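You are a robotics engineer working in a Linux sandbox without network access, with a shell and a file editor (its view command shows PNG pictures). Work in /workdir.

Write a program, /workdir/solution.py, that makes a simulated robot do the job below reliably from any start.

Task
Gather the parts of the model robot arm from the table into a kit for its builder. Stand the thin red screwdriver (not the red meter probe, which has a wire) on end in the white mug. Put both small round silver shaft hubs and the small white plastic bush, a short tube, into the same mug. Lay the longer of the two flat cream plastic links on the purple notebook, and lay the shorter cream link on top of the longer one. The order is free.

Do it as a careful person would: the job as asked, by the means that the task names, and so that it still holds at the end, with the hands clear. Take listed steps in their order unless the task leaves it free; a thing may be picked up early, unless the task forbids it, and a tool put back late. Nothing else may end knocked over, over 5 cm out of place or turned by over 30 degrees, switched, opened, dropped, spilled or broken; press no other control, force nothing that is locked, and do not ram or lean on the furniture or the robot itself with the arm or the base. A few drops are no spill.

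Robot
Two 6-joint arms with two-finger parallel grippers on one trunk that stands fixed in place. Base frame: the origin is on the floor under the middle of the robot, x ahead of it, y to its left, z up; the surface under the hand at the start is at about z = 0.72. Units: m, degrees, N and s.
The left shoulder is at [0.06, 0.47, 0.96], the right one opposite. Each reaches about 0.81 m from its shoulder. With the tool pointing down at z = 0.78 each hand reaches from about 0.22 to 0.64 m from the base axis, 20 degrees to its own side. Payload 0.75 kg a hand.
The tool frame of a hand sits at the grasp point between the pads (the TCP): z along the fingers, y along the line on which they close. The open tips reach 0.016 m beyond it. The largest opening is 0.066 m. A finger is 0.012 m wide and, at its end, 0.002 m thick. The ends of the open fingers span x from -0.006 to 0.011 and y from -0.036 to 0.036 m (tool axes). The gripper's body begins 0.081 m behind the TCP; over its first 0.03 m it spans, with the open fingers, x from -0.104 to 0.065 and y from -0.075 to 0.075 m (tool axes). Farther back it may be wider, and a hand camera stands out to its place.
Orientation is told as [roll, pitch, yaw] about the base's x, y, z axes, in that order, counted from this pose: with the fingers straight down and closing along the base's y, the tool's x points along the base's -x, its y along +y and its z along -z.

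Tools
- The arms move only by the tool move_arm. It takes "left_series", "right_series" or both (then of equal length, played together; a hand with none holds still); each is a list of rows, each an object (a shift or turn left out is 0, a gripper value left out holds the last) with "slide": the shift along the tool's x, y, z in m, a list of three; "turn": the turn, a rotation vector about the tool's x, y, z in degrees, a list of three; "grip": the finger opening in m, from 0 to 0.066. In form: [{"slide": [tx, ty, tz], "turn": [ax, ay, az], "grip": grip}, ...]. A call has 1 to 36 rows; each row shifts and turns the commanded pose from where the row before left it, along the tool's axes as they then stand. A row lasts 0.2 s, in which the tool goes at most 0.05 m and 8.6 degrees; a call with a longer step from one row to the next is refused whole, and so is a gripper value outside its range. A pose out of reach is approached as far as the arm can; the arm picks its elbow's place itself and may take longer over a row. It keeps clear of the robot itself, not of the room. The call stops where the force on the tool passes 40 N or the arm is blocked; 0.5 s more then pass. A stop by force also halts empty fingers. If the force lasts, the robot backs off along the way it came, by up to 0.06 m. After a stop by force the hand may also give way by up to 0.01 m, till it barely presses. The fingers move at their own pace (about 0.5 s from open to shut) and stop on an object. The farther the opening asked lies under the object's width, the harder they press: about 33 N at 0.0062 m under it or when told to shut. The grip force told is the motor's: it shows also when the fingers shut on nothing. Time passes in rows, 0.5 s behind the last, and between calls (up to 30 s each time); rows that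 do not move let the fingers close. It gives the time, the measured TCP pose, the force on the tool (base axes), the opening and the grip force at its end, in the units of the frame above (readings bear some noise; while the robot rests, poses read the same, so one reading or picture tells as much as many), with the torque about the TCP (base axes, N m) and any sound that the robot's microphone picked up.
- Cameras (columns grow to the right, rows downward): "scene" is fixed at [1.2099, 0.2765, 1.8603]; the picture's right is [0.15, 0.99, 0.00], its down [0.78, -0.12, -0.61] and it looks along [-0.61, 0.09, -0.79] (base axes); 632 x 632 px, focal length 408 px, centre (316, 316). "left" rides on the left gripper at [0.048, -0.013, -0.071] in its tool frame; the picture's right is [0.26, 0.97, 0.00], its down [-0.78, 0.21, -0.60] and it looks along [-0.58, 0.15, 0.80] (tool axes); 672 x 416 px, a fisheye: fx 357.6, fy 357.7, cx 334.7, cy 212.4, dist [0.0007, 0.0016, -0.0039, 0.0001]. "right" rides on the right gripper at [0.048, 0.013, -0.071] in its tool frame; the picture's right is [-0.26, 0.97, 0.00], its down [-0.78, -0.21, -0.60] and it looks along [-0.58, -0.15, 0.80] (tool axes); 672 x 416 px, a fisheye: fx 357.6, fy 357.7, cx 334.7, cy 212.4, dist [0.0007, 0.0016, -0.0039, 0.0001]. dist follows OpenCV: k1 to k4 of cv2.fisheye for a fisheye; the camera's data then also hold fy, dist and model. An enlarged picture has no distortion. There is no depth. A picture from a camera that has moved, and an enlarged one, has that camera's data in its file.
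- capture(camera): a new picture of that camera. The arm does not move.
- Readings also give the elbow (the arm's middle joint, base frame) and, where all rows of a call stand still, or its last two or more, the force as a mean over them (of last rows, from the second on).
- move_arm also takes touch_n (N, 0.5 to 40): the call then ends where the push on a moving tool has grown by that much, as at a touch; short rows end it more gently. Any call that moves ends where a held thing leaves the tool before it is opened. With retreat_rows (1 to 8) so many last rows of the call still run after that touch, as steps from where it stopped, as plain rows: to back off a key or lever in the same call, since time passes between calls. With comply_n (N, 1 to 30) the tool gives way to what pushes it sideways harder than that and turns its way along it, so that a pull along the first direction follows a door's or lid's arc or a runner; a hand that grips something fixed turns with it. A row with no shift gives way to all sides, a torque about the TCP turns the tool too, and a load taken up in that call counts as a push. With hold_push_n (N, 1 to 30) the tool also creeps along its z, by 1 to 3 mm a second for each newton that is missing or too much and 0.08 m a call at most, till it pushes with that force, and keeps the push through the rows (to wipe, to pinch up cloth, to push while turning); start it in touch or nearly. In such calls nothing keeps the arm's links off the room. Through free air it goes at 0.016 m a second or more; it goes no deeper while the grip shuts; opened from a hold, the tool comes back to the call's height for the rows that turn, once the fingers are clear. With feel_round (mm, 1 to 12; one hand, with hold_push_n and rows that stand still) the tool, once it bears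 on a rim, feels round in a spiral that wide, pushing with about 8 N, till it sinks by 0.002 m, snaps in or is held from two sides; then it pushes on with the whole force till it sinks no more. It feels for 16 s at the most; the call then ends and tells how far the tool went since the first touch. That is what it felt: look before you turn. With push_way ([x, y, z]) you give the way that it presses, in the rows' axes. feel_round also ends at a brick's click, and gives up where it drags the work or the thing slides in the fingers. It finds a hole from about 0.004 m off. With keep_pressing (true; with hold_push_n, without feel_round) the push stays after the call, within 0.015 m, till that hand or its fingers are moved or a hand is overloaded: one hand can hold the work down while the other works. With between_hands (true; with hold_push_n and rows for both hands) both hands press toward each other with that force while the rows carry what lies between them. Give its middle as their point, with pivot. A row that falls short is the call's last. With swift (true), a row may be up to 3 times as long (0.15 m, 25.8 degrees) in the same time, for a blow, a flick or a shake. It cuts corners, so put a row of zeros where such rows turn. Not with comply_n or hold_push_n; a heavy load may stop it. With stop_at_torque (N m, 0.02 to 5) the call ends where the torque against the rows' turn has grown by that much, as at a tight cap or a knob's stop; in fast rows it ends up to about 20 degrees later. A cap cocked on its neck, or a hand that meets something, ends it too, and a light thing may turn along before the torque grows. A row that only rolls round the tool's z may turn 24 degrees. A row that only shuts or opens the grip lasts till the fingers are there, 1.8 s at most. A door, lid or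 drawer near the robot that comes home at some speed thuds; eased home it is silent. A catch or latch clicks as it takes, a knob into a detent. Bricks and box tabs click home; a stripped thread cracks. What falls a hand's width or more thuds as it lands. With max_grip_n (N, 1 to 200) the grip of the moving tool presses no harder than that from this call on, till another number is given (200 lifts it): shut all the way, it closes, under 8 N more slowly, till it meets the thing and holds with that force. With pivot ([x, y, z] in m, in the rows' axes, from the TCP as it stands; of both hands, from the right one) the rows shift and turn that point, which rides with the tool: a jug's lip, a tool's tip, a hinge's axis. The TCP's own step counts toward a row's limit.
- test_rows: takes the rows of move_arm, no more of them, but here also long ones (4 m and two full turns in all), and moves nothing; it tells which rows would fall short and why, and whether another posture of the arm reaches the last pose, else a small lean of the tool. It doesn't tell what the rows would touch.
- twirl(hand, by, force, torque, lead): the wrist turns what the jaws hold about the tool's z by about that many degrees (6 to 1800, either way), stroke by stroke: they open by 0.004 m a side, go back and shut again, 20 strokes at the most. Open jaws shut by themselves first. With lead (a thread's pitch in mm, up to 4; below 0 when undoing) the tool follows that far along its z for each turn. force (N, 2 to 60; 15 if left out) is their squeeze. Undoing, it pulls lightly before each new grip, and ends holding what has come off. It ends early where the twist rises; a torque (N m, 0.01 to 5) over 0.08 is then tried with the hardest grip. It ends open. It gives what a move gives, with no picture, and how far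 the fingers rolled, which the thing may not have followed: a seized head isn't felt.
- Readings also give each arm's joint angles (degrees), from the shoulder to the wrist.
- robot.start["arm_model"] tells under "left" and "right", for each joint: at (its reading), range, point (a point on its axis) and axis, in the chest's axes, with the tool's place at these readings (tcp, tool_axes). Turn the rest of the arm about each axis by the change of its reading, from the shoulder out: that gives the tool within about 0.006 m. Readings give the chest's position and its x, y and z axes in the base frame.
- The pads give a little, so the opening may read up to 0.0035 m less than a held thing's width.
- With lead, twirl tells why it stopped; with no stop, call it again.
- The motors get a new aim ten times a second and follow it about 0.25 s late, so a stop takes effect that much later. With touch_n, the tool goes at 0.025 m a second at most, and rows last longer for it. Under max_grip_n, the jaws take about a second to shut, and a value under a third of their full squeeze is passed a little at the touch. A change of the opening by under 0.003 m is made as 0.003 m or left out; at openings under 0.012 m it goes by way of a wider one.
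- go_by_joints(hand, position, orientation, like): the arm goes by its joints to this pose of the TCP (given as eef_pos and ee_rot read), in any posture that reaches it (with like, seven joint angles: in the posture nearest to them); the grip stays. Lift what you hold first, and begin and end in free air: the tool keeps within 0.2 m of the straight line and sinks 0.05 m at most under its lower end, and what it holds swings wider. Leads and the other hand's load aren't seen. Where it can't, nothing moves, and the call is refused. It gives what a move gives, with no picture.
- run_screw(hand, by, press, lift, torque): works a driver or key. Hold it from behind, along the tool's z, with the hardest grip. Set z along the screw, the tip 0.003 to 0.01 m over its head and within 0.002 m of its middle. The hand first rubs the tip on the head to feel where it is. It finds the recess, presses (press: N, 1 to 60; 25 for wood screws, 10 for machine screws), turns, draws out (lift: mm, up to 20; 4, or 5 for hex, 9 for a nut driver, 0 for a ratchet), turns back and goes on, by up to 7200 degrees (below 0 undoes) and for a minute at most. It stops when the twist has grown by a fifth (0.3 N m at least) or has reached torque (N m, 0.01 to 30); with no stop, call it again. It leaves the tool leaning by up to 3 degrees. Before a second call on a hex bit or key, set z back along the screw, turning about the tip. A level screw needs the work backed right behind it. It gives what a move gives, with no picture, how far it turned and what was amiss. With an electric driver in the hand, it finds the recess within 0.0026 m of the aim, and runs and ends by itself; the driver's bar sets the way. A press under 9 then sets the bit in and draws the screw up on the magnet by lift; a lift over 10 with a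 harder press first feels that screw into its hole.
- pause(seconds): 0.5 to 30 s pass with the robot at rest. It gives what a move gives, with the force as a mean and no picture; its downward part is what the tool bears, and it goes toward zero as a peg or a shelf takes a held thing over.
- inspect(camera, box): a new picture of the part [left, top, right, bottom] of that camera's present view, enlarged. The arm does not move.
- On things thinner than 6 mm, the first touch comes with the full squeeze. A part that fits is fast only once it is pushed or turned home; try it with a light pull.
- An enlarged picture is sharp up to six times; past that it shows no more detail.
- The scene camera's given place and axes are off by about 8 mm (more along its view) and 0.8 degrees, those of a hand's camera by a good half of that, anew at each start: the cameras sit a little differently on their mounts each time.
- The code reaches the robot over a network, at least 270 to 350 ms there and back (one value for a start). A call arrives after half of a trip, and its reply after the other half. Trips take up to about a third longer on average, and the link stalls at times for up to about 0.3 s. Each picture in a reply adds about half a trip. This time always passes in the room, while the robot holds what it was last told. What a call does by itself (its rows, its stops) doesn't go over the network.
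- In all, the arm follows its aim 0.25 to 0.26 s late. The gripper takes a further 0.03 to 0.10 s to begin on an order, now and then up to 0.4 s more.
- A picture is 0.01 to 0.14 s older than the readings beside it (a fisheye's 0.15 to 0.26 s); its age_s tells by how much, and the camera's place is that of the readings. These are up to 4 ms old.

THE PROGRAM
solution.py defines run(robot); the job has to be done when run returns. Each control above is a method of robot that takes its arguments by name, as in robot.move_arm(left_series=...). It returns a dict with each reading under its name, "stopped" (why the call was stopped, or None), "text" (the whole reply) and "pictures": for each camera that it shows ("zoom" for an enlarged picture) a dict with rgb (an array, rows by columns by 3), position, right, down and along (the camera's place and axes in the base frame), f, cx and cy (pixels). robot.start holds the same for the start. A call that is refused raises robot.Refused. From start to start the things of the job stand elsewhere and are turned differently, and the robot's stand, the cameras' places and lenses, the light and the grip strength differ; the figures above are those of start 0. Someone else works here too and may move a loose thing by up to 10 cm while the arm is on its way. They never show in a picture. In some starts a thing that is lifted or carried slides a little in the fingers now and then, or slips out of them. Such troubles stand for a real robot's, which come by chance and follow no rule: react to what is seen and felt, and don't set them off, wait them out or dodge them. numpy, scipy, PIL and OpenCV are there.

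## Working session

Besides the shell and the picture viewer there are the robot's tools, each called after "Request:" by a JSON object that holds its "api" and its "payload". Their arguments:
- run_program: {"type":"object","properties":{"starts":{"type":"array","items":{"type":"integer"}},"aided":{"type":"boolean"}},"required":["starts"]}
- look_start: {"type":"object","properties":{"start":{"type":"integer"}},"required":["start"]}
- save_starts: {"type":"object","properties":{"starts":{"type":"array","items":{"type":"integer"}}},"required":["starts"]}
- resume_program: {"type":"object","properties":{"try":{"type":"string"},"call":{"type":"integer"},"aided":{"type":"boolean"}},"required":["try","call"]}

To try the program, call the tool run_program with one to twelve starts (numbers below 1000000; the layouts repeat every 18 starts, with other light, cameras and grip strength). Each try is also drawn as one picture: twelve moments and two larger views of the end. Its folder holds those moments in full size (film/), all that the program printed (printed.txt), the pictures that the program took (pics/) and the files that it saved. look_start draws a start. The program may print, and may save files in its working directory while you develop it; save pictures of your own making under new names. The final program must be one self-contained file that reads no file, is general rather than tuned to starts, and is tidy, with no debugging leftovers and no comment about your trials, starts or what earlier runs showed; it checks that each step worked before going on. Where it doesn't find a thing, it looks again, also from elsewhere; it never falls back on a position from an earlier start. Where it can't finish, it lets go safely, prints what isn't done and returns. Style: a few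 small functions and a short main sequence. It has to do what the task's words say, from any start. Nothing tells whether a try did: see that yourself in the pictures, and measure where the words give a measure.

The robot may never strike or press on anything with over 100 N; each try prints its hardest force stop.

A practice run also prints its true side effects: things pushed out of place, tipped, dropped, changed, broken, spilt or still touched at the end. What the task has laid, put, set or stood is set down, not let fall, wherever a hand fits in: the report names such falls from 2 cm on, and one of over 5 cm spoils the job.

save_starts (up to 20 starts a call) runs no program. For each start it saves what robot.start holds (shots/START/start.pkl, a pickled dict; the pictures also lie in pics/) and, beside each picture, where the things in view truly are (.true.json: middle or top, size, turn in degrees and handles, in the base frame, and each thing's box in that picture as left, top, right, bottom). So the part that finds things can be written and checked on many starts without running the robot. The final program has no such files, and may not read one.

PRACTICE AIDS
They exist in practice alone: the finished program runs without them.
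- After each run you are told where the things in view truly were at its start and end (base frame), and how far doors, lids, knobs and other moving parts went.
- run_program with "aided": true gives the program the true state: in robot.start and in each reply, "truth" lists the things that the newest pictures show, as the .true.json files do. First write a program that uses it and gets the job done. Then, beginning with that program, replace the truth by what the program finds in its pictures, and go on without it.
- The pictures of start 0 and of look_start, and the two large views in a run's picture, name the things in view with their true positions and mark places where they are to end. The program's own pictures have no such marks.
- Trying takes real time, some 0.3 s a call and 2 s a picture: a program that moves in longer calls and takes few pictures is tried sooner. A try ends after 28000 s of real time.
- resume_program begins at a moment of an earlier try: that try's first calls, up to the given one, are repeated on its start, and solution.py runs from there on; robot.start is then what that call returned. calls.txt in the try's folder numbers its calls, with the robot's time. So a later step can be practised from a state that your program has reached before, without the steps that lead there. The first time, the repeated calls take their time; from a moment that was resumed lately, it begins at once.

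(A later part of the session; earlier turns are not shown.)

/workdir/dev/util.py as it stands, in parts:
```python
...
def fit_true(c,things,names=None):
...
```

Request:
{"api": "run_program", "payload": {"starts": [16], "aided": true}}

```text
start 16: the program ran to its end; ended at 12 s after 13 calls; force stops 0; side effects: none; picture: runs/003_start16/film.png
truly, at the start (base frame, m): insulated screwdriver middle [0.36, 0.368, 0.726], turned 57.0 degrees; mug middle [0.416, -0.38, 0.767], turned 110.0 degrees; motor stand middle [0.797, 0.904, 0.799], turned -98.0 degrees; shaft hub middle [0.357, -0.119, 0.726], turned -148.0 degrees; shaft hub middle [0.41, -0.207, 0.726], turned 146.0 degrees; nylon bush middle [0.328, -0.058, 0.73], turned 46.0 degrees; long link middle [0.34, 0.23, 0.728], turned -15.0 degrees; notebook middle [0.496, 0.009, 0.729], turned -82.0 degrees; short link middle [0.505, 0.287, 0.728], turned 4.0 degrees; circuit board middle [0.57, 0.16, 0.726], turned -85.0 degrees; cross screwdriver middle [0.68, 0.12, 0.735], turned -86.0 degrees; wiring sheet middle [0.6, -0.33, 0.72], its own corners [[0.533, -0.22, 0.72], [0.519, -0.43, 0.721], [0.666, -0.44, 0.721], [0.681, -0.231, 0.72]], 100% lying open; spray button middle [0.74, -0.18, 0.844], slid to -0.0 (shut 0.0, open 0.006); iron cord middle [0.681, -0.059, 0.726]
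truly, at the end (base frame, m): insulated screwdriver middle [0.36, 0.368, 0.726], turned 57.0 degrees; mug middle [0.416, -0.38, 0.767], turned 110.0 degrees; motor stand middle [0.797, 0.904, 0.799], turned -98.0 degrees; shaft hub middle [0.357, -0.119, 0.726], turned -148.0 degrees; shaft hub middle [0.41, -0.207, 0.726], turned 146.0 degrees; nylon bush middle [0.328, -0.058, 0.73], turned 46.0 degrees; long link middle [0.34, 0.23, 0.728], turned -15.0 degrees; notebook middle [0.496, 0.009, 0.729], turned -82.0 degrees; short link middle [0.505, 0.287, 0.728], turned 4.0 degrees; red meter lead middle [0.64, 0.535, 0.726]; circuit board middle [0.57, 0.16, 0.726], turned -85.0 degrees; space bar middle [0.776, 0.481, 0.739], slid to -0.0 (shut 0.0, open 0.002); test probe middle [0.554, 0.69, 0.726], turned -90.0 degrees; enter key middle [0.793, 0.335, 0.739], slid to -0.0 (shut 0.0, open 0.002); laptop middle [0.799, 0.449, 0.729], turned -98.0 degrees; cross screwdriver middle [0.68, 0.12, 0.735], turned -86.0 degrees
truly, parts that move: spray button slides from 0 (shut) to 6 (open) mm: -0 at the start, -0 to -0 on the way, -0 at the end; space bar slides from 0 (shut) to 2 (open) mm: -0 at the start, -0 to -0 on the way, -0 at the end; enter key slides from 0 (shut) to 2 (open) mm: -0 at the start, -0 to -0 on the way, -0 at the end
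t: 3.8
left_eef_pos: [0.499, 0.3986, 0.8992]
left_ee_rot: [0.4, 0.3, 60.3]
left_wrist_force: [3.5, -0.3, 5.3]
left_ft_torque: [0.05, 0.44, -0.02]
left_finger_gap: 0.066
left_finger_force: 0.0
left_joint angles: [9.2, 22.5, 0.0, 90.2, 0.2, 67.8, 69.3]
left_elbow: [0.2272, 0.443, 1.2149]
right_eef_pos: [0.331, -0.1258, 1.0019]
right_ee_rot: [-0.4, 0.4, 0.1]
right_wrist_force: [-5.0, -5.9, -4.5]
right_ft_torque: [0.26, -0.3, 0.02]
right_finger_gap: 0.066
right_finger_force: 0.0
right_joint angles: [51.8, 16.3, 0.0, 79.3, 0.1, 85.0, 51.6]
right_elbow: [0.1479, -0.359, 1.2311]
chest position: [0.0001, -0.0001, 0.96]
chest axes: [[1.0, 0.0, 0.0], [0.0, 1.0, 0.0], [0.0, 0.0, 1.0]]
t: 7.5
left_eef_pos: [0.4987, 0.3997, 0.8966]
left_ee_rot: [0.3, 0.3, 61.1]
left_wrist_force: [-2.0, -0.1, 3.4]
left_mean force: [-0.08, -0.49, 3.89]
left_ft_torque: [0.12, 0.06, 0.02]
left_finger_gap: 0.0
left_finger_force: 24.8
left_joint angles: [9.0, 22.5, 0.0, 90.6, 0.3, 67.2, 69.9]
left_elbow: [0.228, 0.4439, 1.2141]
right_eef_pos: [0.3312, -0.1256, 1.0025]
right_ee_rot: [-0.4, 0.4, 0.0]
right_wrist_force: [-4.0, -4.6, -3.3]
right_mean force: [-3.91, -4.7, -2.85]
right_ft_torque: [0.2, -0.25, -0.01]
right_finger_gap: 0.066
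right_finger_force: 0.1
right_joint angles: [51.7, 16.3, 0.0, 79.2, 0.1, 85.0, 51.6]
right_elbow: [0.1479, -0.359, 1.2311]
left joints allow a turn about the tool's z of: [240.0, -100.0]
chest position: [0.0001, -0.0001, 0.96]
chest axes: [[1.0, 0.0, 0.0], [0.0, 1.0, 0.0], [0.0, 0.0, 1.0]]
t: 10.9
left_eef_pos: [0.4985, 0.4001, 0.8961]
left_ee_rot: [-0.3, 0.4, -28.8]
left_wrist_force: [-2.6, -1.0, 1.9]
left_ft_torque: [0.05, -0.23, -0.03]
left_finger_gap: 0.0
left_finger_force: 24.5
left_joint angles: [8.9, 22.6, 0.0, 90.7, 0.2, 67.3, -19.9]
left_elbow: [0.228, 0.4439, 1.2141]
right_eef_pos: [0.3313, -0.1256, 1.0026]
right_ee_rot: [-0.4, 0.4, 0.0]
right_wrist_force: [-3.0, -3.1, -1.6]
right_ft_torque: [0.21, -0.19, 0.03]
right_finger_gap: 0.066
right_finger_force: 0.1
right_joint angles: [51.7, 16.4, 0.0, 79.1, 0.1, 85.0, 51.6]
right_elbow: [0.1479, -0.359, 1.2311]
chest position: [0.0001, -0.0001, 0.96]
chest axes: [[1.0, 0.0, 0.0], [0.0, 1.0, 0.0], [0.0, 0.0, 1.0]]
```

```bash
cd /workdir; ls runs/003_start16/pics; cat > dev/tile.py <<'E'
import sys, cv2, numpy as np
out,cols,w=sys.argv[1],int(sys.argv[2]),int(sys.argv[3])
ims=[]
for f in sys.argv[4:]:
    im=cv2.imread(f); s=w/im.shape[1]; im=cv2.resize(im,None,fx=s,fy=s,interpolation=cv2.INTER_AREA if s<1 else cv2.INTER_CUBIC)
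    cv2.putText(im,'/'.join(f.split('/')[1:2])[-10:]+' '+f.split('/')[-1][:-4],(3,14),0,0.45,(0,255,255),1); ims.append(im)
rows=[]
for i in range(0,len(ims),cols):
    r=ims[i:i+cols]; h=max(x.shape[0] for x in r)
    r=[cv2.copyMakeBorder(x,0,h-x.shape[0],0,w-x.shape[1],0) for x in r]; r+= [np.zeros_like(r[0])]*(cols-len(r))
    rows.append(np.hstack(r))
cv2.imwrite(out,np.vstack(rows))
E
python3 dev/tile.py dev/v.png 4 480 runs/003_start16/pics/*zoom.png runs/003_start16/pics/008_left.png; for f in runs/003_start16/pics/*zoom.json; do cat $f; echo; done
```

```text
000_left.json
000_left.png
000_right.json
000_right.png
000_scene.json
000_scene.png
001_zoom.json
001_zoom.png
002_zoom.json
002_zoom.png
003_zoom.json
003_zoom.png
004_zoom.json
004_zoom.png
008_zoom.json
008_zoom.png
009_left.json
009_left.png
011_zoom.json
011_zoom.png
012_left.json
012_left.png
015_zoom.json
015_zoom.png
{"position": [1.0158, 1.3474, 1.0937], "right": [-0.8809, 0.4733, 0.0], "down": [0.1173, 0.2183, -0.9688], "along": [-0.4585, -0.8534, -0.2478], "f": 4730.2, "cx": 87.2, "cy": 209.8, "age_s": 0.061}
{"position": [1.0158, 1.3474, 1.0937], "right": [-0.8809, 0.4733, 0.0], "down": [0.1173, 0.2183, -0.9688], "along": [-0.4585, -0.8534, -0.2478], "f": 4320.5, "cx": -84.6, "cy": 89.6, "age_s": 0.07}
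{"position": [1.0158, 1.3474, 1.0937], "right": [-0.8809, 0.4733, 0.0], "down": [0.1173, 0.2183, -0.9688], "along": [-0.4585, -0.8534, -0.2478], "f": 10552.0, "cx": 1580.0, "cy": 662.4, "age_s": 0.042}
{"position": [1.0158, 1.3474, 1.0937], "right": [-0.8809, 0.4733, 0.0], "down": [0.1173, 0.2183, -0.9688], "along": [-0.4585, -0.8534, -0.2478], "f": 7219.8, "cx": 1463.6, "cy": 839.9, "age_s": 0.035}
{"position": [1.0158, 1.3474, 1.0937], "right": [-0.8809, 0.4733, 0.0], "down": [0.1173, 0.2183, -0.9688], "along": [-0.4585, -0.8534, -0.2478], "f": 3429.4, "cx": 296.2, "cy": 683.4, "age_s": 0.095}
{"position": [1.0158, 1.3474, 1.0937], "right": [-0.8809, 0.4733, 0.0], "down": [0.1173, 0.2183, -0.9688], "along": [-0.4585, -0.8534, -0.2478], "f": 3429.4, "cx": 296.2, "cy": 683.4, "age_s": 0.095}
{"position": [1.0158, 1.3474, 1.0937], "right": [-0.8809, 0.4733, 0.0], "down": [0.1173, 0.2183, -0.9688], "along": [-0.4585, -0.8534, -0.2478], "f": 2286.3, "cx": 302.8, "cy": 560.9, "age_s": 0.045}[ WARN:0@0.074] global loadsave.cpp:275 findDecoder imread_('runs/003_start16/pics/008_left.png'): can't open/read file: check file path/integrity
Traceback (most recent call last):
  File "/workdir/dev/tile.py", line 5, in <module>
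    im=cv2.imread(f); s=w/im.shape[1]; im=cv2.resize(im,None,fx=s,fy=s,interpolation=cv2.INTER_AREA if s<1 else cv2.INTER_CUBIC)
                          ^^^^^^^^
AttributeError: 'NoneType' object has no attribute 'shape'
```

View /workdir/dev/v.png

```text
The path /workdir/dev/v.png does not exist. Please provide a valid path.
```

```bash
cd /workdir; python3 dev/tile.py dev/v.png 3 632 runs/003_start16/pics/0{01,02,04,08,11,15}_zoom.png
```

```text
(no output)
```

View /workdir/dev/v.png

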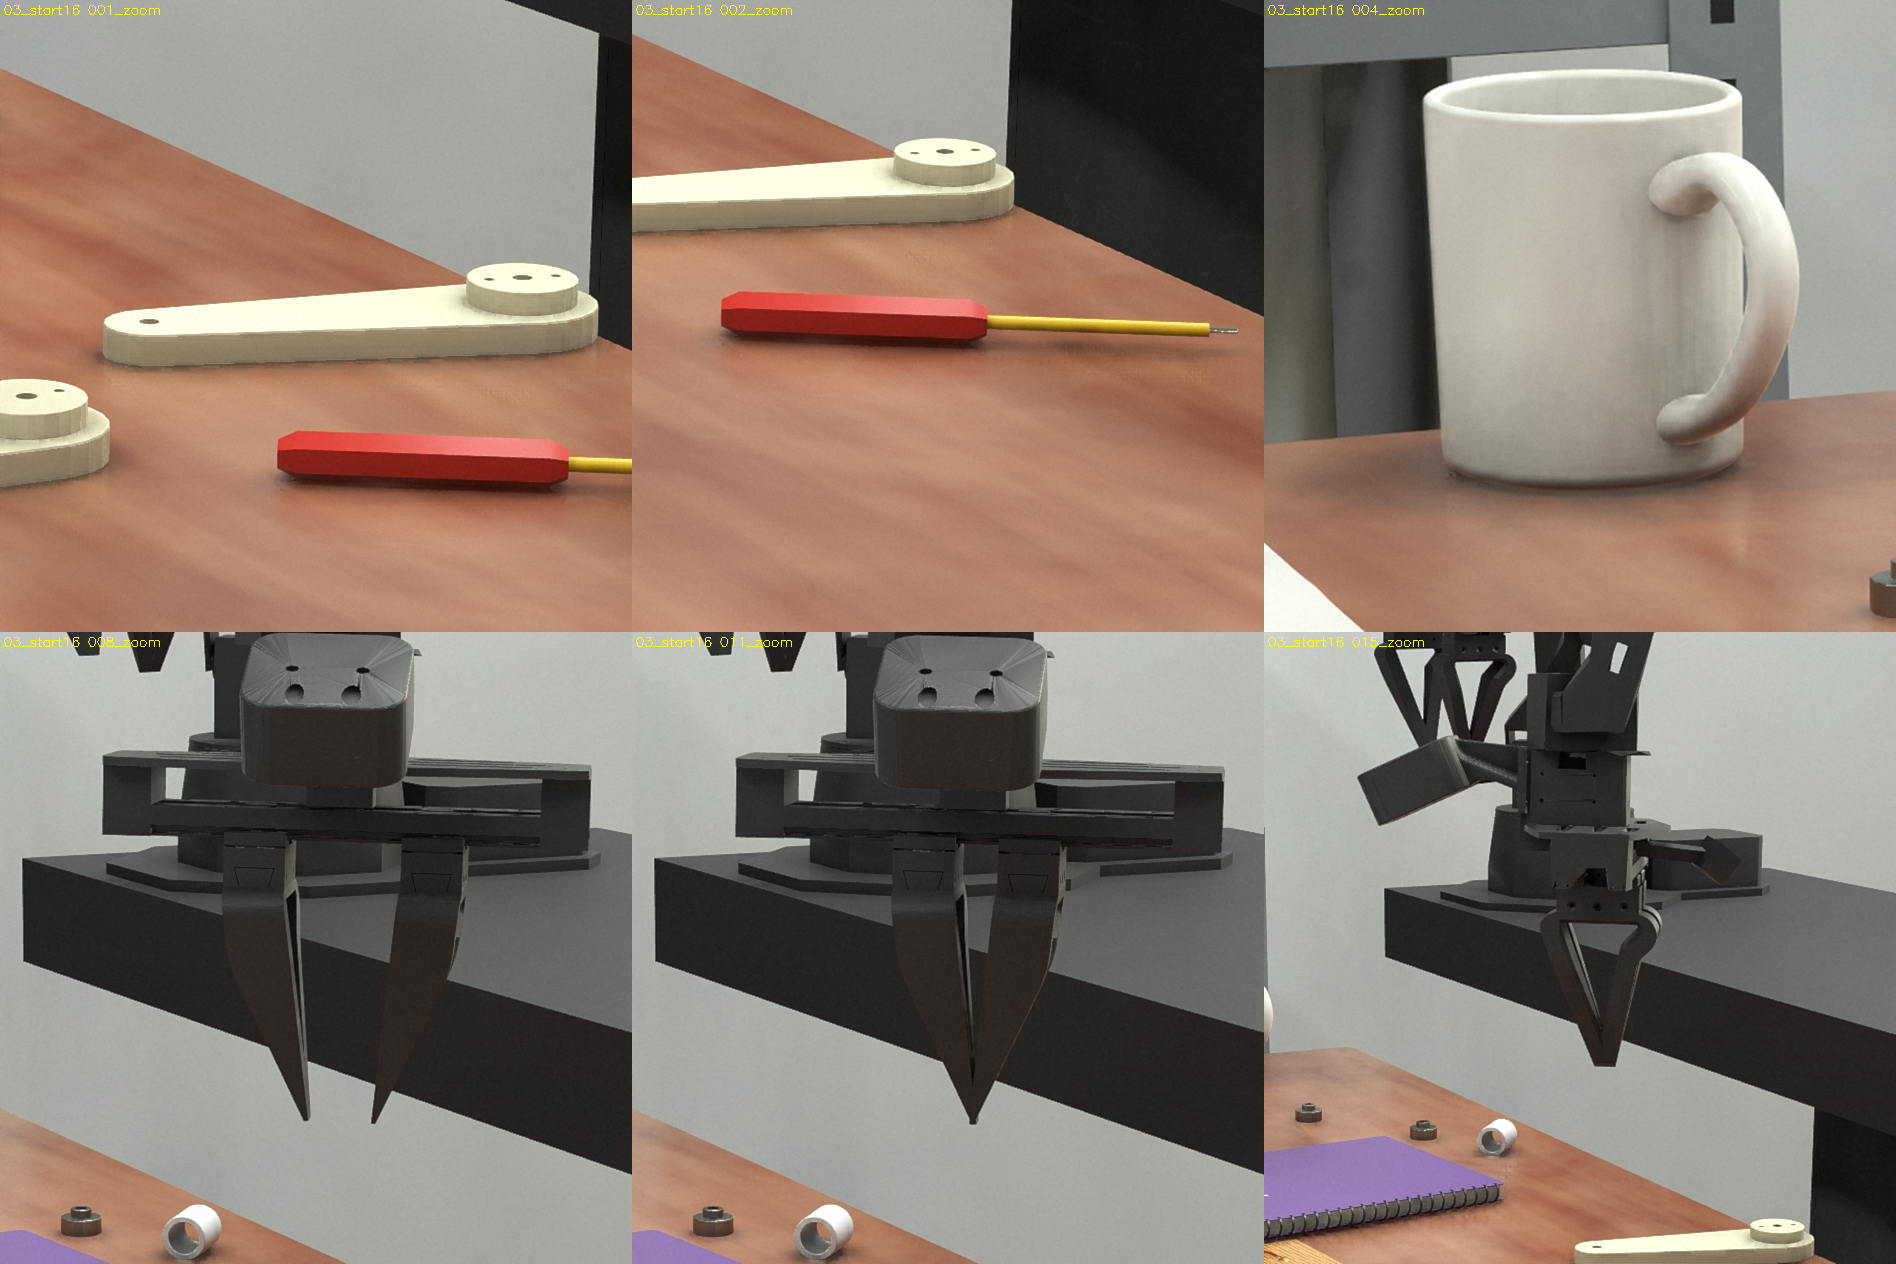

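```bash
cd /workdir; cat > dev/t2.py <<'E'
import sys; sys.path.insert(0,'dev')
from util import *
np.set_printoptions(precision=1,suppress=True,linewidth=200)
for i in [0,5,16]:
    s=pickle.load(open(f'shots/{i}/start.pkl','rb'))
    for c in ['left','right']:
        th=json.load(open(f'shots/{i}/pics/000_{c}.true.json'))['things']
        x,r,ts=fit_true(s['pictures'][c],th)
        print(i,c)
        for k,t in enumerate(ts): print('   ',t['name'],t['box'],r[4*k:4*k+4])
E
python3 dev/t2.py
```

```text
0 left
    insulated screwdriver [486, 110, 554, 190] [-0.5  1.7 -4.3 -0.9]
    mug [-61, 20, 27, 133] [  6.3  10.7 -10.5  -1. ]
    shaft hub [159, 9, 178, 28] [-2.  -1.9  2.3  0.5]
    shaft hub [191, -24, 212, -5] [ 1.1 -0.4 -0.5 -1.4]
    nylon bush [43, 8, 72, 36] [ 2.9  5.5 -4.1 -5.5]
    long link [269, 68, 386, 108] [-0.4 -8.1  3.1  1.7]
    notebook [75, 47, 229, 202] [ 3.3 20.5 -4.7  1.9]
    short link [327, 138, 402, 176] [-3.6 -4.3  6.6  8.4]
    circuit board [265, 192, 316, 227] [ 0.6 -1.8  0.   0.5]
0 right
    insulated screwdriver [723, 90, 728, 101] [ -2.1 -78.1  19.8  -0.9]
    mug [96, 129, 190, 248] [-18.5 -16.6   8.6   0.9]
    shaft hub [408, -4, 433, 19] [-1.8 -0.5 -0.2  1.4]
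    shaft hub [435, -56, 462, -32] [-2.9 -1.   1.4  1.4]
    nylon bush [223, 49, 260, 79] [ 1.5 -1.4  0.7  0.4]
    long link [540, -15, 664, 88] [ 10.4  29.2  -9.3 -17.2]
    notebook [317, 90, 522, 230] [ 0.1  8.1 -4.5 -0.1]
    short link [609, 83, 677, 139] [ 1.7  6.9  0.6 -8.7]
    circuit board [576, 164, 611, 188] [-13.3  -0.3   0.2  21.5]
5 left
    insulated screwdriver [388, 167, 481, 187] [-1.3 -2.8 -0.1 -0.5]
    mug [-25, 90, 49, 160] [-1.3 -0.7 16.8  6.5]
    shaft hub [252, 25, 270, 43] [-0.5 -0.1 -0.5 -0.5]
    shaft hub [86, 106, 101, 122] [-0.4 -1.3 -0.2 -0.5]
    nylon bush [40, 31, 62, 59] [ 2.6  2.1  0.2 -2.8]
    long link [366, 25, 403, 133] [0.2 0.5 1.5 2.6]
    notebook [106, 55, 225, 211] [10.7 12.3 -1.4  0.4]
    short link [254, 64, 311, 137] [-11.   -6.6   5.3   7.2]
5 right
    insulated screwdriver [626, 59, 701, 135] [ 12.1  20.7   0.3 -13.7]
    mug [162, 132, 262, 228] [ -7.3 -20.8  21.3   1.7]
    shaft hub [507, -24, 530, -2] [-0.3  0.   0.4 -1.9]
    shaft hub [317, 116, 335, 132] [-0.9 -2.6  0.9  2.4]
    nylon bush [235, 39, 258, 66] [ 0.5  0.9  0.3 -0.1]
    long link [584, -49, 654, 76] [15.8  8.2 -4.5 -3.4]
    notebook [360, 42, 502, 212] [-2.7  7.6 -9.3 -0.7]
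    short link [512, 5, 585, 105] [ 4.6  2.8 -4.4 -1.1]
16 left
    insulated screwdriver [431, 3, 559, 118] [ 7.6 13.7 -5.6 -7.7]
    mug [-56, 59, -45, 89] [-55.3 -36.2  15.3  34.2]
    shaft hub [36, -9, 61, 17] [ 0.1 -0.  -1.5 -0.1]
    shaft hub [-4, 38, 15, 62] [ 0.8  0.7 -0.1 -0.1]
    nylon bush [63, -49, 110, -1] [ 5.2  7.7 -6.9 -8.4]
    long link [327, -66, 432, 75] [-14.6  -8.7   0.2   7.2]
    notebook [51, 11, 229, 196] [ 17.   11.1 -10.    3.6]
    short link [364, 117, 410, 205] [-7.6 -3.5  6.2  3.2]
    circuit board [235, 170, 295, 212] [ 0.4 -2.4  1.4 -0.4]
    cross screwdriver [189, 242, 305, 276] [-30.2 -14.6   1.1   0.1]
16 right
    insulated screwdriver [676, 12, 726, 92] [ 15.3 -18.6   6.1 -11. ]
    mug [99, 145, 190, 233] [ -0.8 -34.8  38.3  11.1]
    shaft hub [360, 47, 381, 67] [-4.  -4.9  3.7  4.2]
    shaft hub [291, 114, 310, 134] [-0.8 -5.1  4.3  0.4]
    nylon bush [407, 1, 446, 35] [-0.1  1.  -2.5 -0.3]
    long link [587, -77, 708, 96] [ 38.9  30.4 -32.7 -18.3]
    notebook [413, 38, 565, 247] [ 0.8 14.5 -0.4 -5.4]
    short link [654, 90, 691, 149] [-0.7  4.9 -2.1 25.6]
    cross screwdriver [505, 236, 627, 272] [ -1.8 -11.5   0.5  14.1]
```

```bash
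cd /workdir; cat > solution.py <<'E'
import numpy as np
def line(tag,r):
    print(tag, r['t'], np.round(np.array(r['right_eef_pos'])*1000,1), r['right_ee_rot'], r['right_wrist_force'], r['right_joint angles'], r['stopped'])
def run(robot):
    r=robot.go_by_joints(hand='right',position=[0.35,-0.12,0.85],orientation=[0,0,0]); line('j',r)
    for ax,name in [(2,'z'),(1,'y'),(0,'x')]:
        for d,n in [(0.003,4),(-0.003,9),(0.003,5)]:
            for i in range(n):
                s=[0,0,0]; s[ax]=d
                r=robot.move_arm(right_series=[{'slide':s}]); line(f'{name}{d}',r)
    r=robot.pause(seconds=3); line('pause',r)
    r=robot.pause(seconds=10); line('pause',r)
    r=robot.go_by_joints(hand='right',position=[0.35,-0.12,0.95],orientation=[0,0,0]); line('jup',r)
    r=robot.pause(seconds=3); line('pause',r)
    r=robot.go_by_joints(hand='right',position=[0.45,-0.25,0.95],orientation=[0,20,0]); line('j',r)
    r=robot.go_by_joints(hand='right',position=[0.30,-0.25,0.95],orientation=[0,0,0]); line('j',r)
    r=robot.go_by_joints(hand='right',position=[0.33,0.03,0.78],orientation=[0,0,0]); line('j',r)
    r=robot.move_arm(right_series=[{'slide':[0,0,0.005],'grip':0.03}]*14, touch_n=3); line('touch',r); print(r['text'])
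    r=robot.move_arm(right_series=[{'slide':[0,0,0.0]}]*3); line('z',r)
    for i in range(10):
        r=robot.move_arm(right_series=[{'slide':[0,0,-0.003]}]); line('up',r)
E
```

```text
(no output)
```

Request:
{"api": "run_program", "payload": {"starts": [16]}}

```text
start 16: the program ran to its end; ended at 101 s after 74 calls; force stops 0; side effects: none; picture: runs/004_start16/film.png
truly, at the start (base frame, m): insulated screwdriver middle [0.36, 0.368, 0.726], turned 57.0 degrees; mug middle [0.416, -0.38, 0.767], turned 110.0 degrees; motor stand middle [0.797, 0.904, 0.799], turned -98.0 degrees; shaft hub middle [0.357, -0.119, 0.726], turned -148.0 degrees; shaft hub middle [0.41, -0.207, 0.726], turned 146.0 degrees; nylon bush middle [0.328, -0.058, 0.73], turned 46.0 degrees; long link middle [0.34, 0.23, 0.728], turned -15.0 degrees; notebook middle [0.496, 0.009, 0.729], turned -82.0 degrees; short link middle [0.505, 0.287, 0.728], turned 4.0 degrees; circuit board middle [0.57, 0.16, 0.726], turned -85.0 degrees; cross screwdriver middle [0.68, 0.12, 0.735], turned -86.0 degrees; wiring sheet middle [0.6, -0.33, 0.72], its own corners [[0.533, -0.22, 0.72], [0.519, -0.43, 0.721], [0.666, -0.44, 0.721], [0.681, -0.231, 0.72]], 100% lying open; spray button middle [0.74, -0.18, 0.844], slid to -0.0 (shut 0.0, open 0.006); iron cord middle [0.681, -0.059, 0.726]
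truly, at the end (base frame, m): insulated screwdriver middle [0.36, 0.368, 0.726], turned 57.0 degrees; mug middle [0.416, -0.38, 0.767], turned 110.0 degrees; motor stand middle [0.797, 0.904, 0.799], turned -98.0 degrees; shaft hub middle [0.357, -0.119, 0.726], turned -148.0 degrees; shaft hub middle [0.41, -0.207, 0.726], turned 146.0 degrees; nylon bush middle [0.328, -0.058, 0.73], turned 46.0 degrees; long link middle [0.34, 0.23, 0.728], turned -15.0 degrees; notebook middle [0.496, 0.009, 0.729], turned -82.0 degrees; short link middle [0.505, 0.287, 0.728], turned 4.0 degrees; circuit board middle [0.57, 0.16, 0.726], turned -85.0 degrees; iron cord middle [0.681, -0.059, 0.726]; cross screwdriver middle [0.68, 0.12, 0.735], turned -86.0 degrees; pen middle [0.73, 0.07, 0.725], turned -78.0 degrees; wiring sheet middle [0.6, -0.33, 0.72], its own corners [[0.533, -0.22, 0.72], [0.519, -0.43, 0.721], [0.666, -0.44, 0.721], [0.681, -0.231, 0.72]], 100% lying open
truly, parts that move: spray button slides from 0 (shut) to 6 (open) mm: -0 at the start, -0 to -0 on the way, -0 at the end
 [329.3  26.1 773.1] [-0.7, 0.5, -0.1] [-11.4, -22.7, 2.1] [61.5, 57.2, 0.0, 52.2, 0.2, 71.5, 61.4] None
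touch 87.9 [328.8  25.5 772.3] [-0.9, 0.6, -0.1] [-2.6, -5.2, -0.7] [61.5, 57.4, 0.0, 52.0, 0.2, 71.8, 61.5] stopped in row 2 (right hand): the force on the tool changed by as much as was asked; the commanded pose now lies on the row's line, as far along as the tool got
t: 87.9
left_eef_pos: [0.361, 0.2111, 1.0009]
left_ee_rot: [0.6, 0.5, -0.2]
left_wrist_force: [0.1, 0.1, -0.6]
left_ft_torque: [0.0, 0.01, 0.0]
left_finger_gap: 0.066
left_finger_force: 0.1
left_joint angles: [40.7, 8.5, 0.0, 90.6, -0.1, 81.7, 40.5]
left_elbow: [0.138, 0.403, 1.2482]
right_eef_pos: [0.3288, 0.0255, 0.7723]
right_ee_rot: [-0.9, 0.6, -0.1]
right_wrist_force: [-2.6, -5.2, -0.7]
right_ft_torque: [0.4, -0.22, -0.01]
right_finger_gap: 0.03
right_finger_force: 0.0
right_joint angles: [61.5, 57.4, 0.0, 52.0, 0.2, 71.8, 61.5]
right_elbow: [0.196, -0.2197, 1.072]
right joints allow a turn about the tool's z of: [110.0, -230.0]
chest position: [0.0001, -0.0001, 0.96]
chest axes: [[1.0, 0.0, 0.0], [0.0, 1.0, 0.0], [0.0, 0.0, 1.0]]
stopped in row 2 (right hand): the force on the tool changed by as much as was asked; the commanded pose now lies on the row's line, as far along as the tool got
z 89.4 [328.4  24.4 773.8] [-1.4, 0.9, -0.1] [-9.1, -15.9, -0.3] [61.5, 57.4, 0.0, 51.7, 0.2, 72.5, 61.5] None
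up 90.5 [327.8  23.9 773.9] [-1.6, 1.0, -0.1] [-4.8, -11.1, -0.9] [61.5, 57.4, 0.0, 51.7, 0.2, 72.8, 61.5] None
up 91.6 [327.4  23.4 774.2] [-1.8, 1.1, -0.1] [-4.4, -10.4, -3.0] [61.5, 57.4, 0.0, 51.7, 0.2, 73.1, 61.5] None
up 92.6 [327.1  22.8 775.5] [-2.0, 1.2, -0.1] [-4.6, -10.7, -2.8] [61.5, 57.3, 0.0, 51.5, 0.2, 73.5, 61.5] None
up 93.8 [327.3  23.6 778.2] [-2.0, 1.2, -0.1] [-5.7, -9.5, -3.4] [61.5, 57.3, 0.0, 51.0, 0.2, 74.1, 61.5] None
up 94.8 [327.1  23.2 778.6] [-2.2, 1.3, -0.1] [0.3, -0.3, -5.0] [61.5, 57.3, 0.0, 50.9, 0.2, 74.3, 61.5] None
up 96.0 [326.9  22.9 778.8] [-2.3, 1.3, -0.1] [5.1, 9.3, -5.4] [61.5, 57.3, 0.0, 50.9, 0.2, 74.5, 61.5] None
up 97.2 [326.3  22.1 779.3] [-2.5, 1.5, -0.1] [8.9, 14.4, -8.5] [61.5, 57.3, 0.0, 50.9, 0.2, 74.8, 61.5] None
up 98.2 [325.8  21.2 779.7] [-2.8, 1.6, -0.1] [7.6, 12.0, -7.9] [61.5, 57.2, 0.0, 50.9, 0.2, 75.1, 61.5] None
up 99.4 [325.4  20.7 782.5] [-2.9, 1.7, -0.1] [0.7, 1.3, -7.9] [61.5, 56.9, 0.0, 50.9, 0.2, 75.6, 61.5] None
up 100.5 [325.2  20.1 784. ] [-3.1, 1.8, -0.1] [2.1, 4.5, -9.3] [61.5, 56.9, 0.0, 50.7, 0.2, 76.0, 61.5] None
```

```bash
cd /workdir; head -64 runs/004_start16/printed.txt | cut -c1-150
```

```text
j 1.4 [ 348.4 -120.6  849.3] [-0.2, 0.2, 0.1] [1.8, 1.9, 5.2] [50.5, 28.0, 0.0, 91.5, 0.1, 60.8, 50.3] None
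z0.003 2.5 [ 348.6 -120.5  845.5] [-0.2, 0.2, 0.1] [0.8, 1.3, 5.5] [50.5, 28.3, 0.0, 91.8, 0.1, 60.2, 50.3] None
z0.003 3.6 [ 348.6 -120.2  842.9] [-0.1, 0.2, 0.1] [0.7, 2.3, 5.4] [50.4, 28.6, 0.0, 91.9, 0.1, 59.7, 50.3] None
z0.003 4.8 [ 348.2 -121.3  839.4] [-0.2, 0.2, 0.1] [0.7, 2.4, 6.0] [50.4, 28.8, 0.0, 92.4, 0.1, 59.1, 50.3] None
z0.003 5.8 [ 347.7 -121.6  837. ] [-0.2, 0.2, 0.0] [1.7, 1.6, 6.9] [50.4, 29.0, 0.0, 92.6, 0.1, 58.8, 50.3] None
z-0.003 6.9 [ 347.5 -121.8  836.7] [-0.3, 0.3, 0.0] [-4.8, -4.8, 1.1] [50.4, 29.0, 0.0, 92.6, 0.1, 58.8, 50.3] None
z-0.003 8.0 [ 347.  -122.6  836.5] [-0.5, 0.4, 0.0] [-5.4, -5.7, 0.6] [50.4, 29.0, 0.0, 92.6, 0.1, 59.1, 50.3] None
z-0.003 9.1 [ 346.4 -123.4  836.6] [-0.8, 0.7, 0.0] [-4.4, -3.4, -1.8] [50.4, 29.0, 0.0, 92.6, 0.1, 59.4, 50.3] None
z-0.003 10.2 [ 345.4 -124.3  837. ] [-1.1, 0.9, 0.0] [-3.0, -3.8, -3.2] [50.4, 29.0, 0.0, 92.5, 0.1, 59.9, 50.3] None
z-0.003 11.3 [ 345.6 -124.7  838.1] [-1.3, 1.1, 0.0] [-5.4, -4.3, -3.8] [50.4, 29.0, 0.0, 92.2, 0.1, 60.5, 50.3] None
z-0.003 12.4 [ 345.1 -125.1  839.5] [-1.5, 1.3, 0.0] [-2.8, -3.5, -6.1] [50.4, 29.0, 0.0, 92.0, 0.1, 61.0, 50.3] None
z-0.003 13.4 [ 345.1 -125.1  840.5] [-1.6, 1.4, 0.0] [-2.3, -2.7, -6.6] [50.4, 29.0, 0.0, 91.9, 0.1, 61.3, 50.3] None
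z-0.003 14.5 [ 345.  -125.4  841.6] [-1.8, 1.5, 0.0] [-0.6, -1.8, -7.7] [50.4, 28.9, 0.0, 91.7, 0.1, 61.8, 50.3] None
z-0.003 15.6 [ 344.5 -126.1  842.5] [-2.1, 1.7, 0.0] [1.1, 1.9, -9.8] [50.4, 28.9, 0.0, 91.5, 0.1, 62.3, 50.3] None
z0.003 16.7 [ 344.7 -126.   842.9] [-2.0, 1.7, 0.0] [3.0, 3.9, -4.6] [50.4, 28.9, 0.0, 91.5, 0.1, 62.3, 50.3] None
z0.003 17.8 [ 345.7 -124.9  843.1] [-1.7, 1.5, 0.0] [2.7, 4.9, -2.8] [50.4, 28.8, 0.0, 91.5, 0.1, 62.0, 50.3] None
z0.003 18.9 [ 346.6 -123.5  843. ] [-1.4, 1.2, 0.0] [2.7, 4.2, -0.2] [50.4, 28.8, 0.0, 91.5, 0.1, 61.6, 50.3] None
z0.003 19.9 [ 347.5 -122.4  843.1] [-1.0, 0.9, 0.1] [5.7, 8.3, 1.5] [50.4, 28.8, 0.0, 91.5, 0.1, 61.1, 50.2] None
z0.003 21.0 [ 348.4 -121.7  843. ] [-0.8, 0.7, 0.1] [3.9, 5.2, 2.6] [50.4, 28.8, 0.0, 91.5, 0.1, 60.7, 50.2] None
y0.003 22.1 [ 348.5 -121.7  842.9] [-0.8, 0.7, 0.1] [-4.3, -6.9, 1.6] [50.3, 28.8, 0.0, 91.5, 0.1, 60.7, 50.2] None
y0.003 23.2 [ 348.7 -117.8  845.2] [-0.4, 0.3, 0.1] [-9.7, -12.3, 0.7] [50.6, 28.9, 0.0, 90.9, 0.1, 60.7, 50.4] None
y0.003 24.3 [ 349.  -113.8  845.3] [-0.3, 0.3, 0.1] [-9.4, -12.6, 1.7] [50.9, 29.4, 0.0, 90.1, 0.1, 61.1, 50.7] None
y0.003 25.4 [ 349.4 -111.6  845.4] [-0.3, 0.3, 0.1] [-9.1, -13.0, 0.1] [51.1, 29.7, 0.0, 89.4, 0.1, 61.3, 50.8] None
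y-0.003 26.5 [ 349.3 -111.6  845.2] [-0.4, 0.3, 0.1] [3.0, 3.5, 3.6] [51.1, 29.7, 0.0, 89.4, 0.1, 61.4, 50.8] None
y-0.003 27.6 [ 348.1 -114.9  842.3] [-0.8, 0.7, 0.1] [5.3, 6.9, 2.5] [51.0, 29.7, 0.0, 90.0, 0.1, 61.4, 50.8] None
y-0.003 28.7 [ 347.1 -118.6  838.8] [-1.1, 1.0, 0.1] [6.0, 8.0, 0.6] [50.7, 29.7, 0.0, 90.8, 0.1, 61.0, 50.6] None
y-0.003 29.7 [ 346.6 -121.4  836.7] [-1.3, 1.1, 0.1] [7.8, 11.0, -0.4] [50.5, 29.7, 0.0, 91.3, 0.1, 60.8, 50.4] None
y-0.003 30.8 [ 345.9 -126.   832.9] [-1.7, 1.4, 0.1] [9.0, 13.0, -3.5] [50.3, 29.7, 0.0, 92.2, 0.1, 60.4, 50.1] None
y-0.003 31.9 [ 345.6 -130.   830.3] [-1.9, 1.7, 0.1] [10.5, 13.9, -4.6] [50.0, 29.7, 0.0, 92.9, 0.1, 60.1, 49.8] None
y-0.003 33.0 [ 345.2 -132.3  830.7] [-1.9, 1.7, 0.1] [11.3, 14.2, -4.3] [49.8, 29.3, 0.0, 93.4, 0.1, 59.8, 49.6] None
y-0.003 34.1 [ 345.4 -135.5  831.2] [-1.9, 1.7, 0.1] [10.6, 13.8, -4.9] [49.5, 28.8, 0.0, 94.1, 0.1, 59.6, 49.3] None
y-0.003 35.2 [ 345.7 -138.1  831.1] [-1.9, 1.7, 0.1] [10.5, 14.0, -4.3] [49.3, 28.6, 0.0, 94.6, 0.1, 59.4, 49.1] None
y0.003 36.3 [ 345.7 -138.1  831.3] [-1.9, 1.7, 0.1] [4.7, 5.1, -5.4] [49.3, 28.5, 0.0, 94.6, 0.1, 59.4, 49.1] None
y0.003 37.4 [ 345.9 -136.1  832.5] [-1.7, 1.5, 0.1] [-1.8, -3.0, -5.9] [49.4, 28.5, 0.0, 94.4, 0.1, 59.4, 49.2] None
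y0.003 38.6 [ 347.  -131.2  836.2] [-1.2, 1.1, 0.2] [-3.7, -6.2, -4.2] [49.7, 28.5, 0.0, 93.6, 0.1, 59.5, 49.4] None
y0.003 39.6 [ 348.  -127.9  839.1] [-0.9, 0.8, 0.2] [-6.4, -7.8, -2.4] [49.9, 28.5, 0.0, 93.0, 0.1, 59.7, 49.7] None
y0.003 40.8 [ 348.9 -124.4  842. ] [-0.6, 0.5, 0.2] [-8.2, -10.3, -1.0] [50.1, 28.5, 0.0, 92.3, 0.1, 60.0, 49.8] None
x0.003 41.9 [ 347.3 -122.8  842.1] [-0.6, 0.5, 0.1] [-3.0, -4.7, -1.0] [50.4, 28.5, 0.0, 92.2, 0.1, 60.0, 50.2] None
x0.003 42.9 [ 343.5 -122.5  840.7] [-0.9, 0.7, 0.1] [7.0, 5.7, 0.9] [50.7, 28.5, 0.0, 92.6, 0.1, 60.1, 50.5] None
x0.003 44.0 [ 339.7 -123.7  837.9] [-1.2, 1.1, 0.1] [6.9, 8.2, 0.7] [51.1, 28.5, 0.0, 93.2, 0.1, 59.9, 50.8] None
x0.003 45.1 [ 336.1 -124.1  835.7] [-1.5, 1.3, 0.1] [8.7, 11.3, -1.5] [51.4, 28.5, 0.0, 93.7, 0.1, 59.8, 51.1] None
x-0.003 46.1 [ 336.  -124.1  835.7] [-1.5, 1.3, 0.1] [3.6, 4.0, -1.3] [51.4, 28.5, 0.0, 93.7, 0.1, 59.8, 51.1] None
x-0.003 47.3 [ 338.6 -124.8  836.7] [-1.3, 1.1, 0.1] [-4.3, -4.4, -2.6] [51.1, 28.5, 0.0, 93.5, 0.1, 59.8, 50.9] None
x-0.003 48.4 [ 343.1 -122.8  839.7] [-0.8, 0.7, 0.1] [-8.0, -8.6, -1.9] [50.8, 28.5, 0.0, 92.9, 0.1, 59.8, 50.7] None
x-0.003 49.4 [ 346.5 -122.9  842.3] [-0.6, 0.6, 0.1] [-9.3, -9.1, -1.2] [50.4, 28.4, 0.0, 92.3, 0.1, 60.1, 50.3] None
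x-0.003 50.6 [ 349.  -122.9  844. ] [-0.5, 0.5, 0.1] [-8.8, -9.4, -0.9] [50.2, 28.5, 0.0, 91.9, 0.1, 60.3, 50.0] None
x-0.003 51.7 [ 352.9 -122.9  845.4] [-0.3, 0.3, 0.1] [-9.7, -11.8, 1.7] [49.8, 28.6, 0.0, 91.4, 0.1, 60.6, 49.7] None
x-0.003 52.8 [ 355.4 -122.1  846. ] [-0.3, 0.3, 0.1] [-10.6, -11.4, 0.2] [49.6, 28.9, 0.0, 90.7, 0.1, 60.9, 49.5] None
x-0.003 53.9 [ 358.9 -121.7  845.1] [-0.3, 0.3, 0.1] [-11.2, -11.0, 0.7] [49.3, 29.4, 0.0, 90.0, 0.1, 61.1, 49.2] None
x-0.003 55.0 [ 361.7 -122.3  845.2] [-0.3, 0.3, 0.1] [-11.4, -11.6, 0.2] [49.0, 29.6, 0.0, 89.6, 0.1, 61.3, 48.9] None
x0.003 56.1 [ 361.9 -122.3  845.2] [-0.3, 0.3, 0.1] [-0.1, 0.5, 2.6] [49.0, 29.7, 0.0, 89.5, 0.1, 61.3, 48.9] None
x0.003 57.2 [ 358.3 -123.5  842.4] [-0.7, 0.7, 0.1] [5.5, 5.0, 2.2] [49.2, 29.7, 0.0, 90.1, 0.1, 61.2, 49.0] None
x0.003 58.3 [ 355.1 -123.7  840.6] [-1.0, 0.9, 0.2] [6.7, 6.3, 0.9] [49.5, 29.7, 0.0, 90.5, 0.1, 61.1, 49.3] None
x0.003 59.5 [ 351.2 -125.   837.2] [-1.3, 1.1, 0.2] [8.2, 8.9, 0.1] [49.8, 29.7, 0.0, 91.2, 0.1, 60.8, 49.6] None
x0.003 60.5 [ 347.7 -125.6  834.5] [-1.6, 1.4, 0.1] [10.1, 10.8, -1.9] [50.1, 29.7, 0.0, 91.9, 0.1, 60.6, 49.9] None
pause 64.4 [ 347.2 -125.8  834.6] [-1.6, 1.4, 0.2] [7.3, 9.4, -3.4] [50.1, 29.6, 0.0, 92.0, 0.1, 60.5, 49.9] None
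pause 75.3 [ 346.7 -125.9  835.5] [-1.4, 1.3, 0.2] [3.9, 5.4, -2.6] [50.2, 29.4, 0.0, 92.1, 0.1, 60.4, 49.9] None
jup 76.7 [ 348.6 -123.4  926.1] [-2.0, 1.7, 0.1] [-0.2, 1.2, -8.2] [50.2, 23.2, 0.0, 83.5, 0.1, 75.9, 50.0] None
pause 80.5 [ 349.1 -122.4  929.4] [-1.8, 1.6, 0.2] [5.5, 5.8, -3.2] [50.2, 23.1, 0.0, 83.0, 0.1, 76.3, 50.0] None
j 82.1 [ 447.8 -250.5  944.4] [-0.7, 20.2, -0.2] [-17.3, -8.9, -3.2] [25.9, 32.6, 0.0, 66.8, 8.3, 99.1, 25.9] None
j 84.2 [ 299.9 -250.8  939.6] [-1.4, 1.8, -0.1] [11.9, 10.0, -0.6] [42.3, -0.2, 0.0, 114.0, 0.2, 68.4, 42.3] None
j 86.6 [329.3  26.1 773.1] [-0.7, 0.5, -0.1] [-11.4, -22.7, 2.1] [61.5, 57.2, 0.0, 52.2, 0.2, 71.5, 61.4] None
touch 87.9 [328.8  25.5 772.3] [-0.9, 0.6, -0.1] [-2.6, -5.2, -0.7] [61.5, 57.4, 0.0, 52.0, 0.2, 71.8, 61.5] stopped in row 2 (right hand): the force 
t: 87.9
```

```bash
cd /workdir; python3 dev/tile.py dev/v.png 3 600 shots/{1,4,5,8,14,15}/pics/000_{left,right}.png
```

```text
(no output)
```

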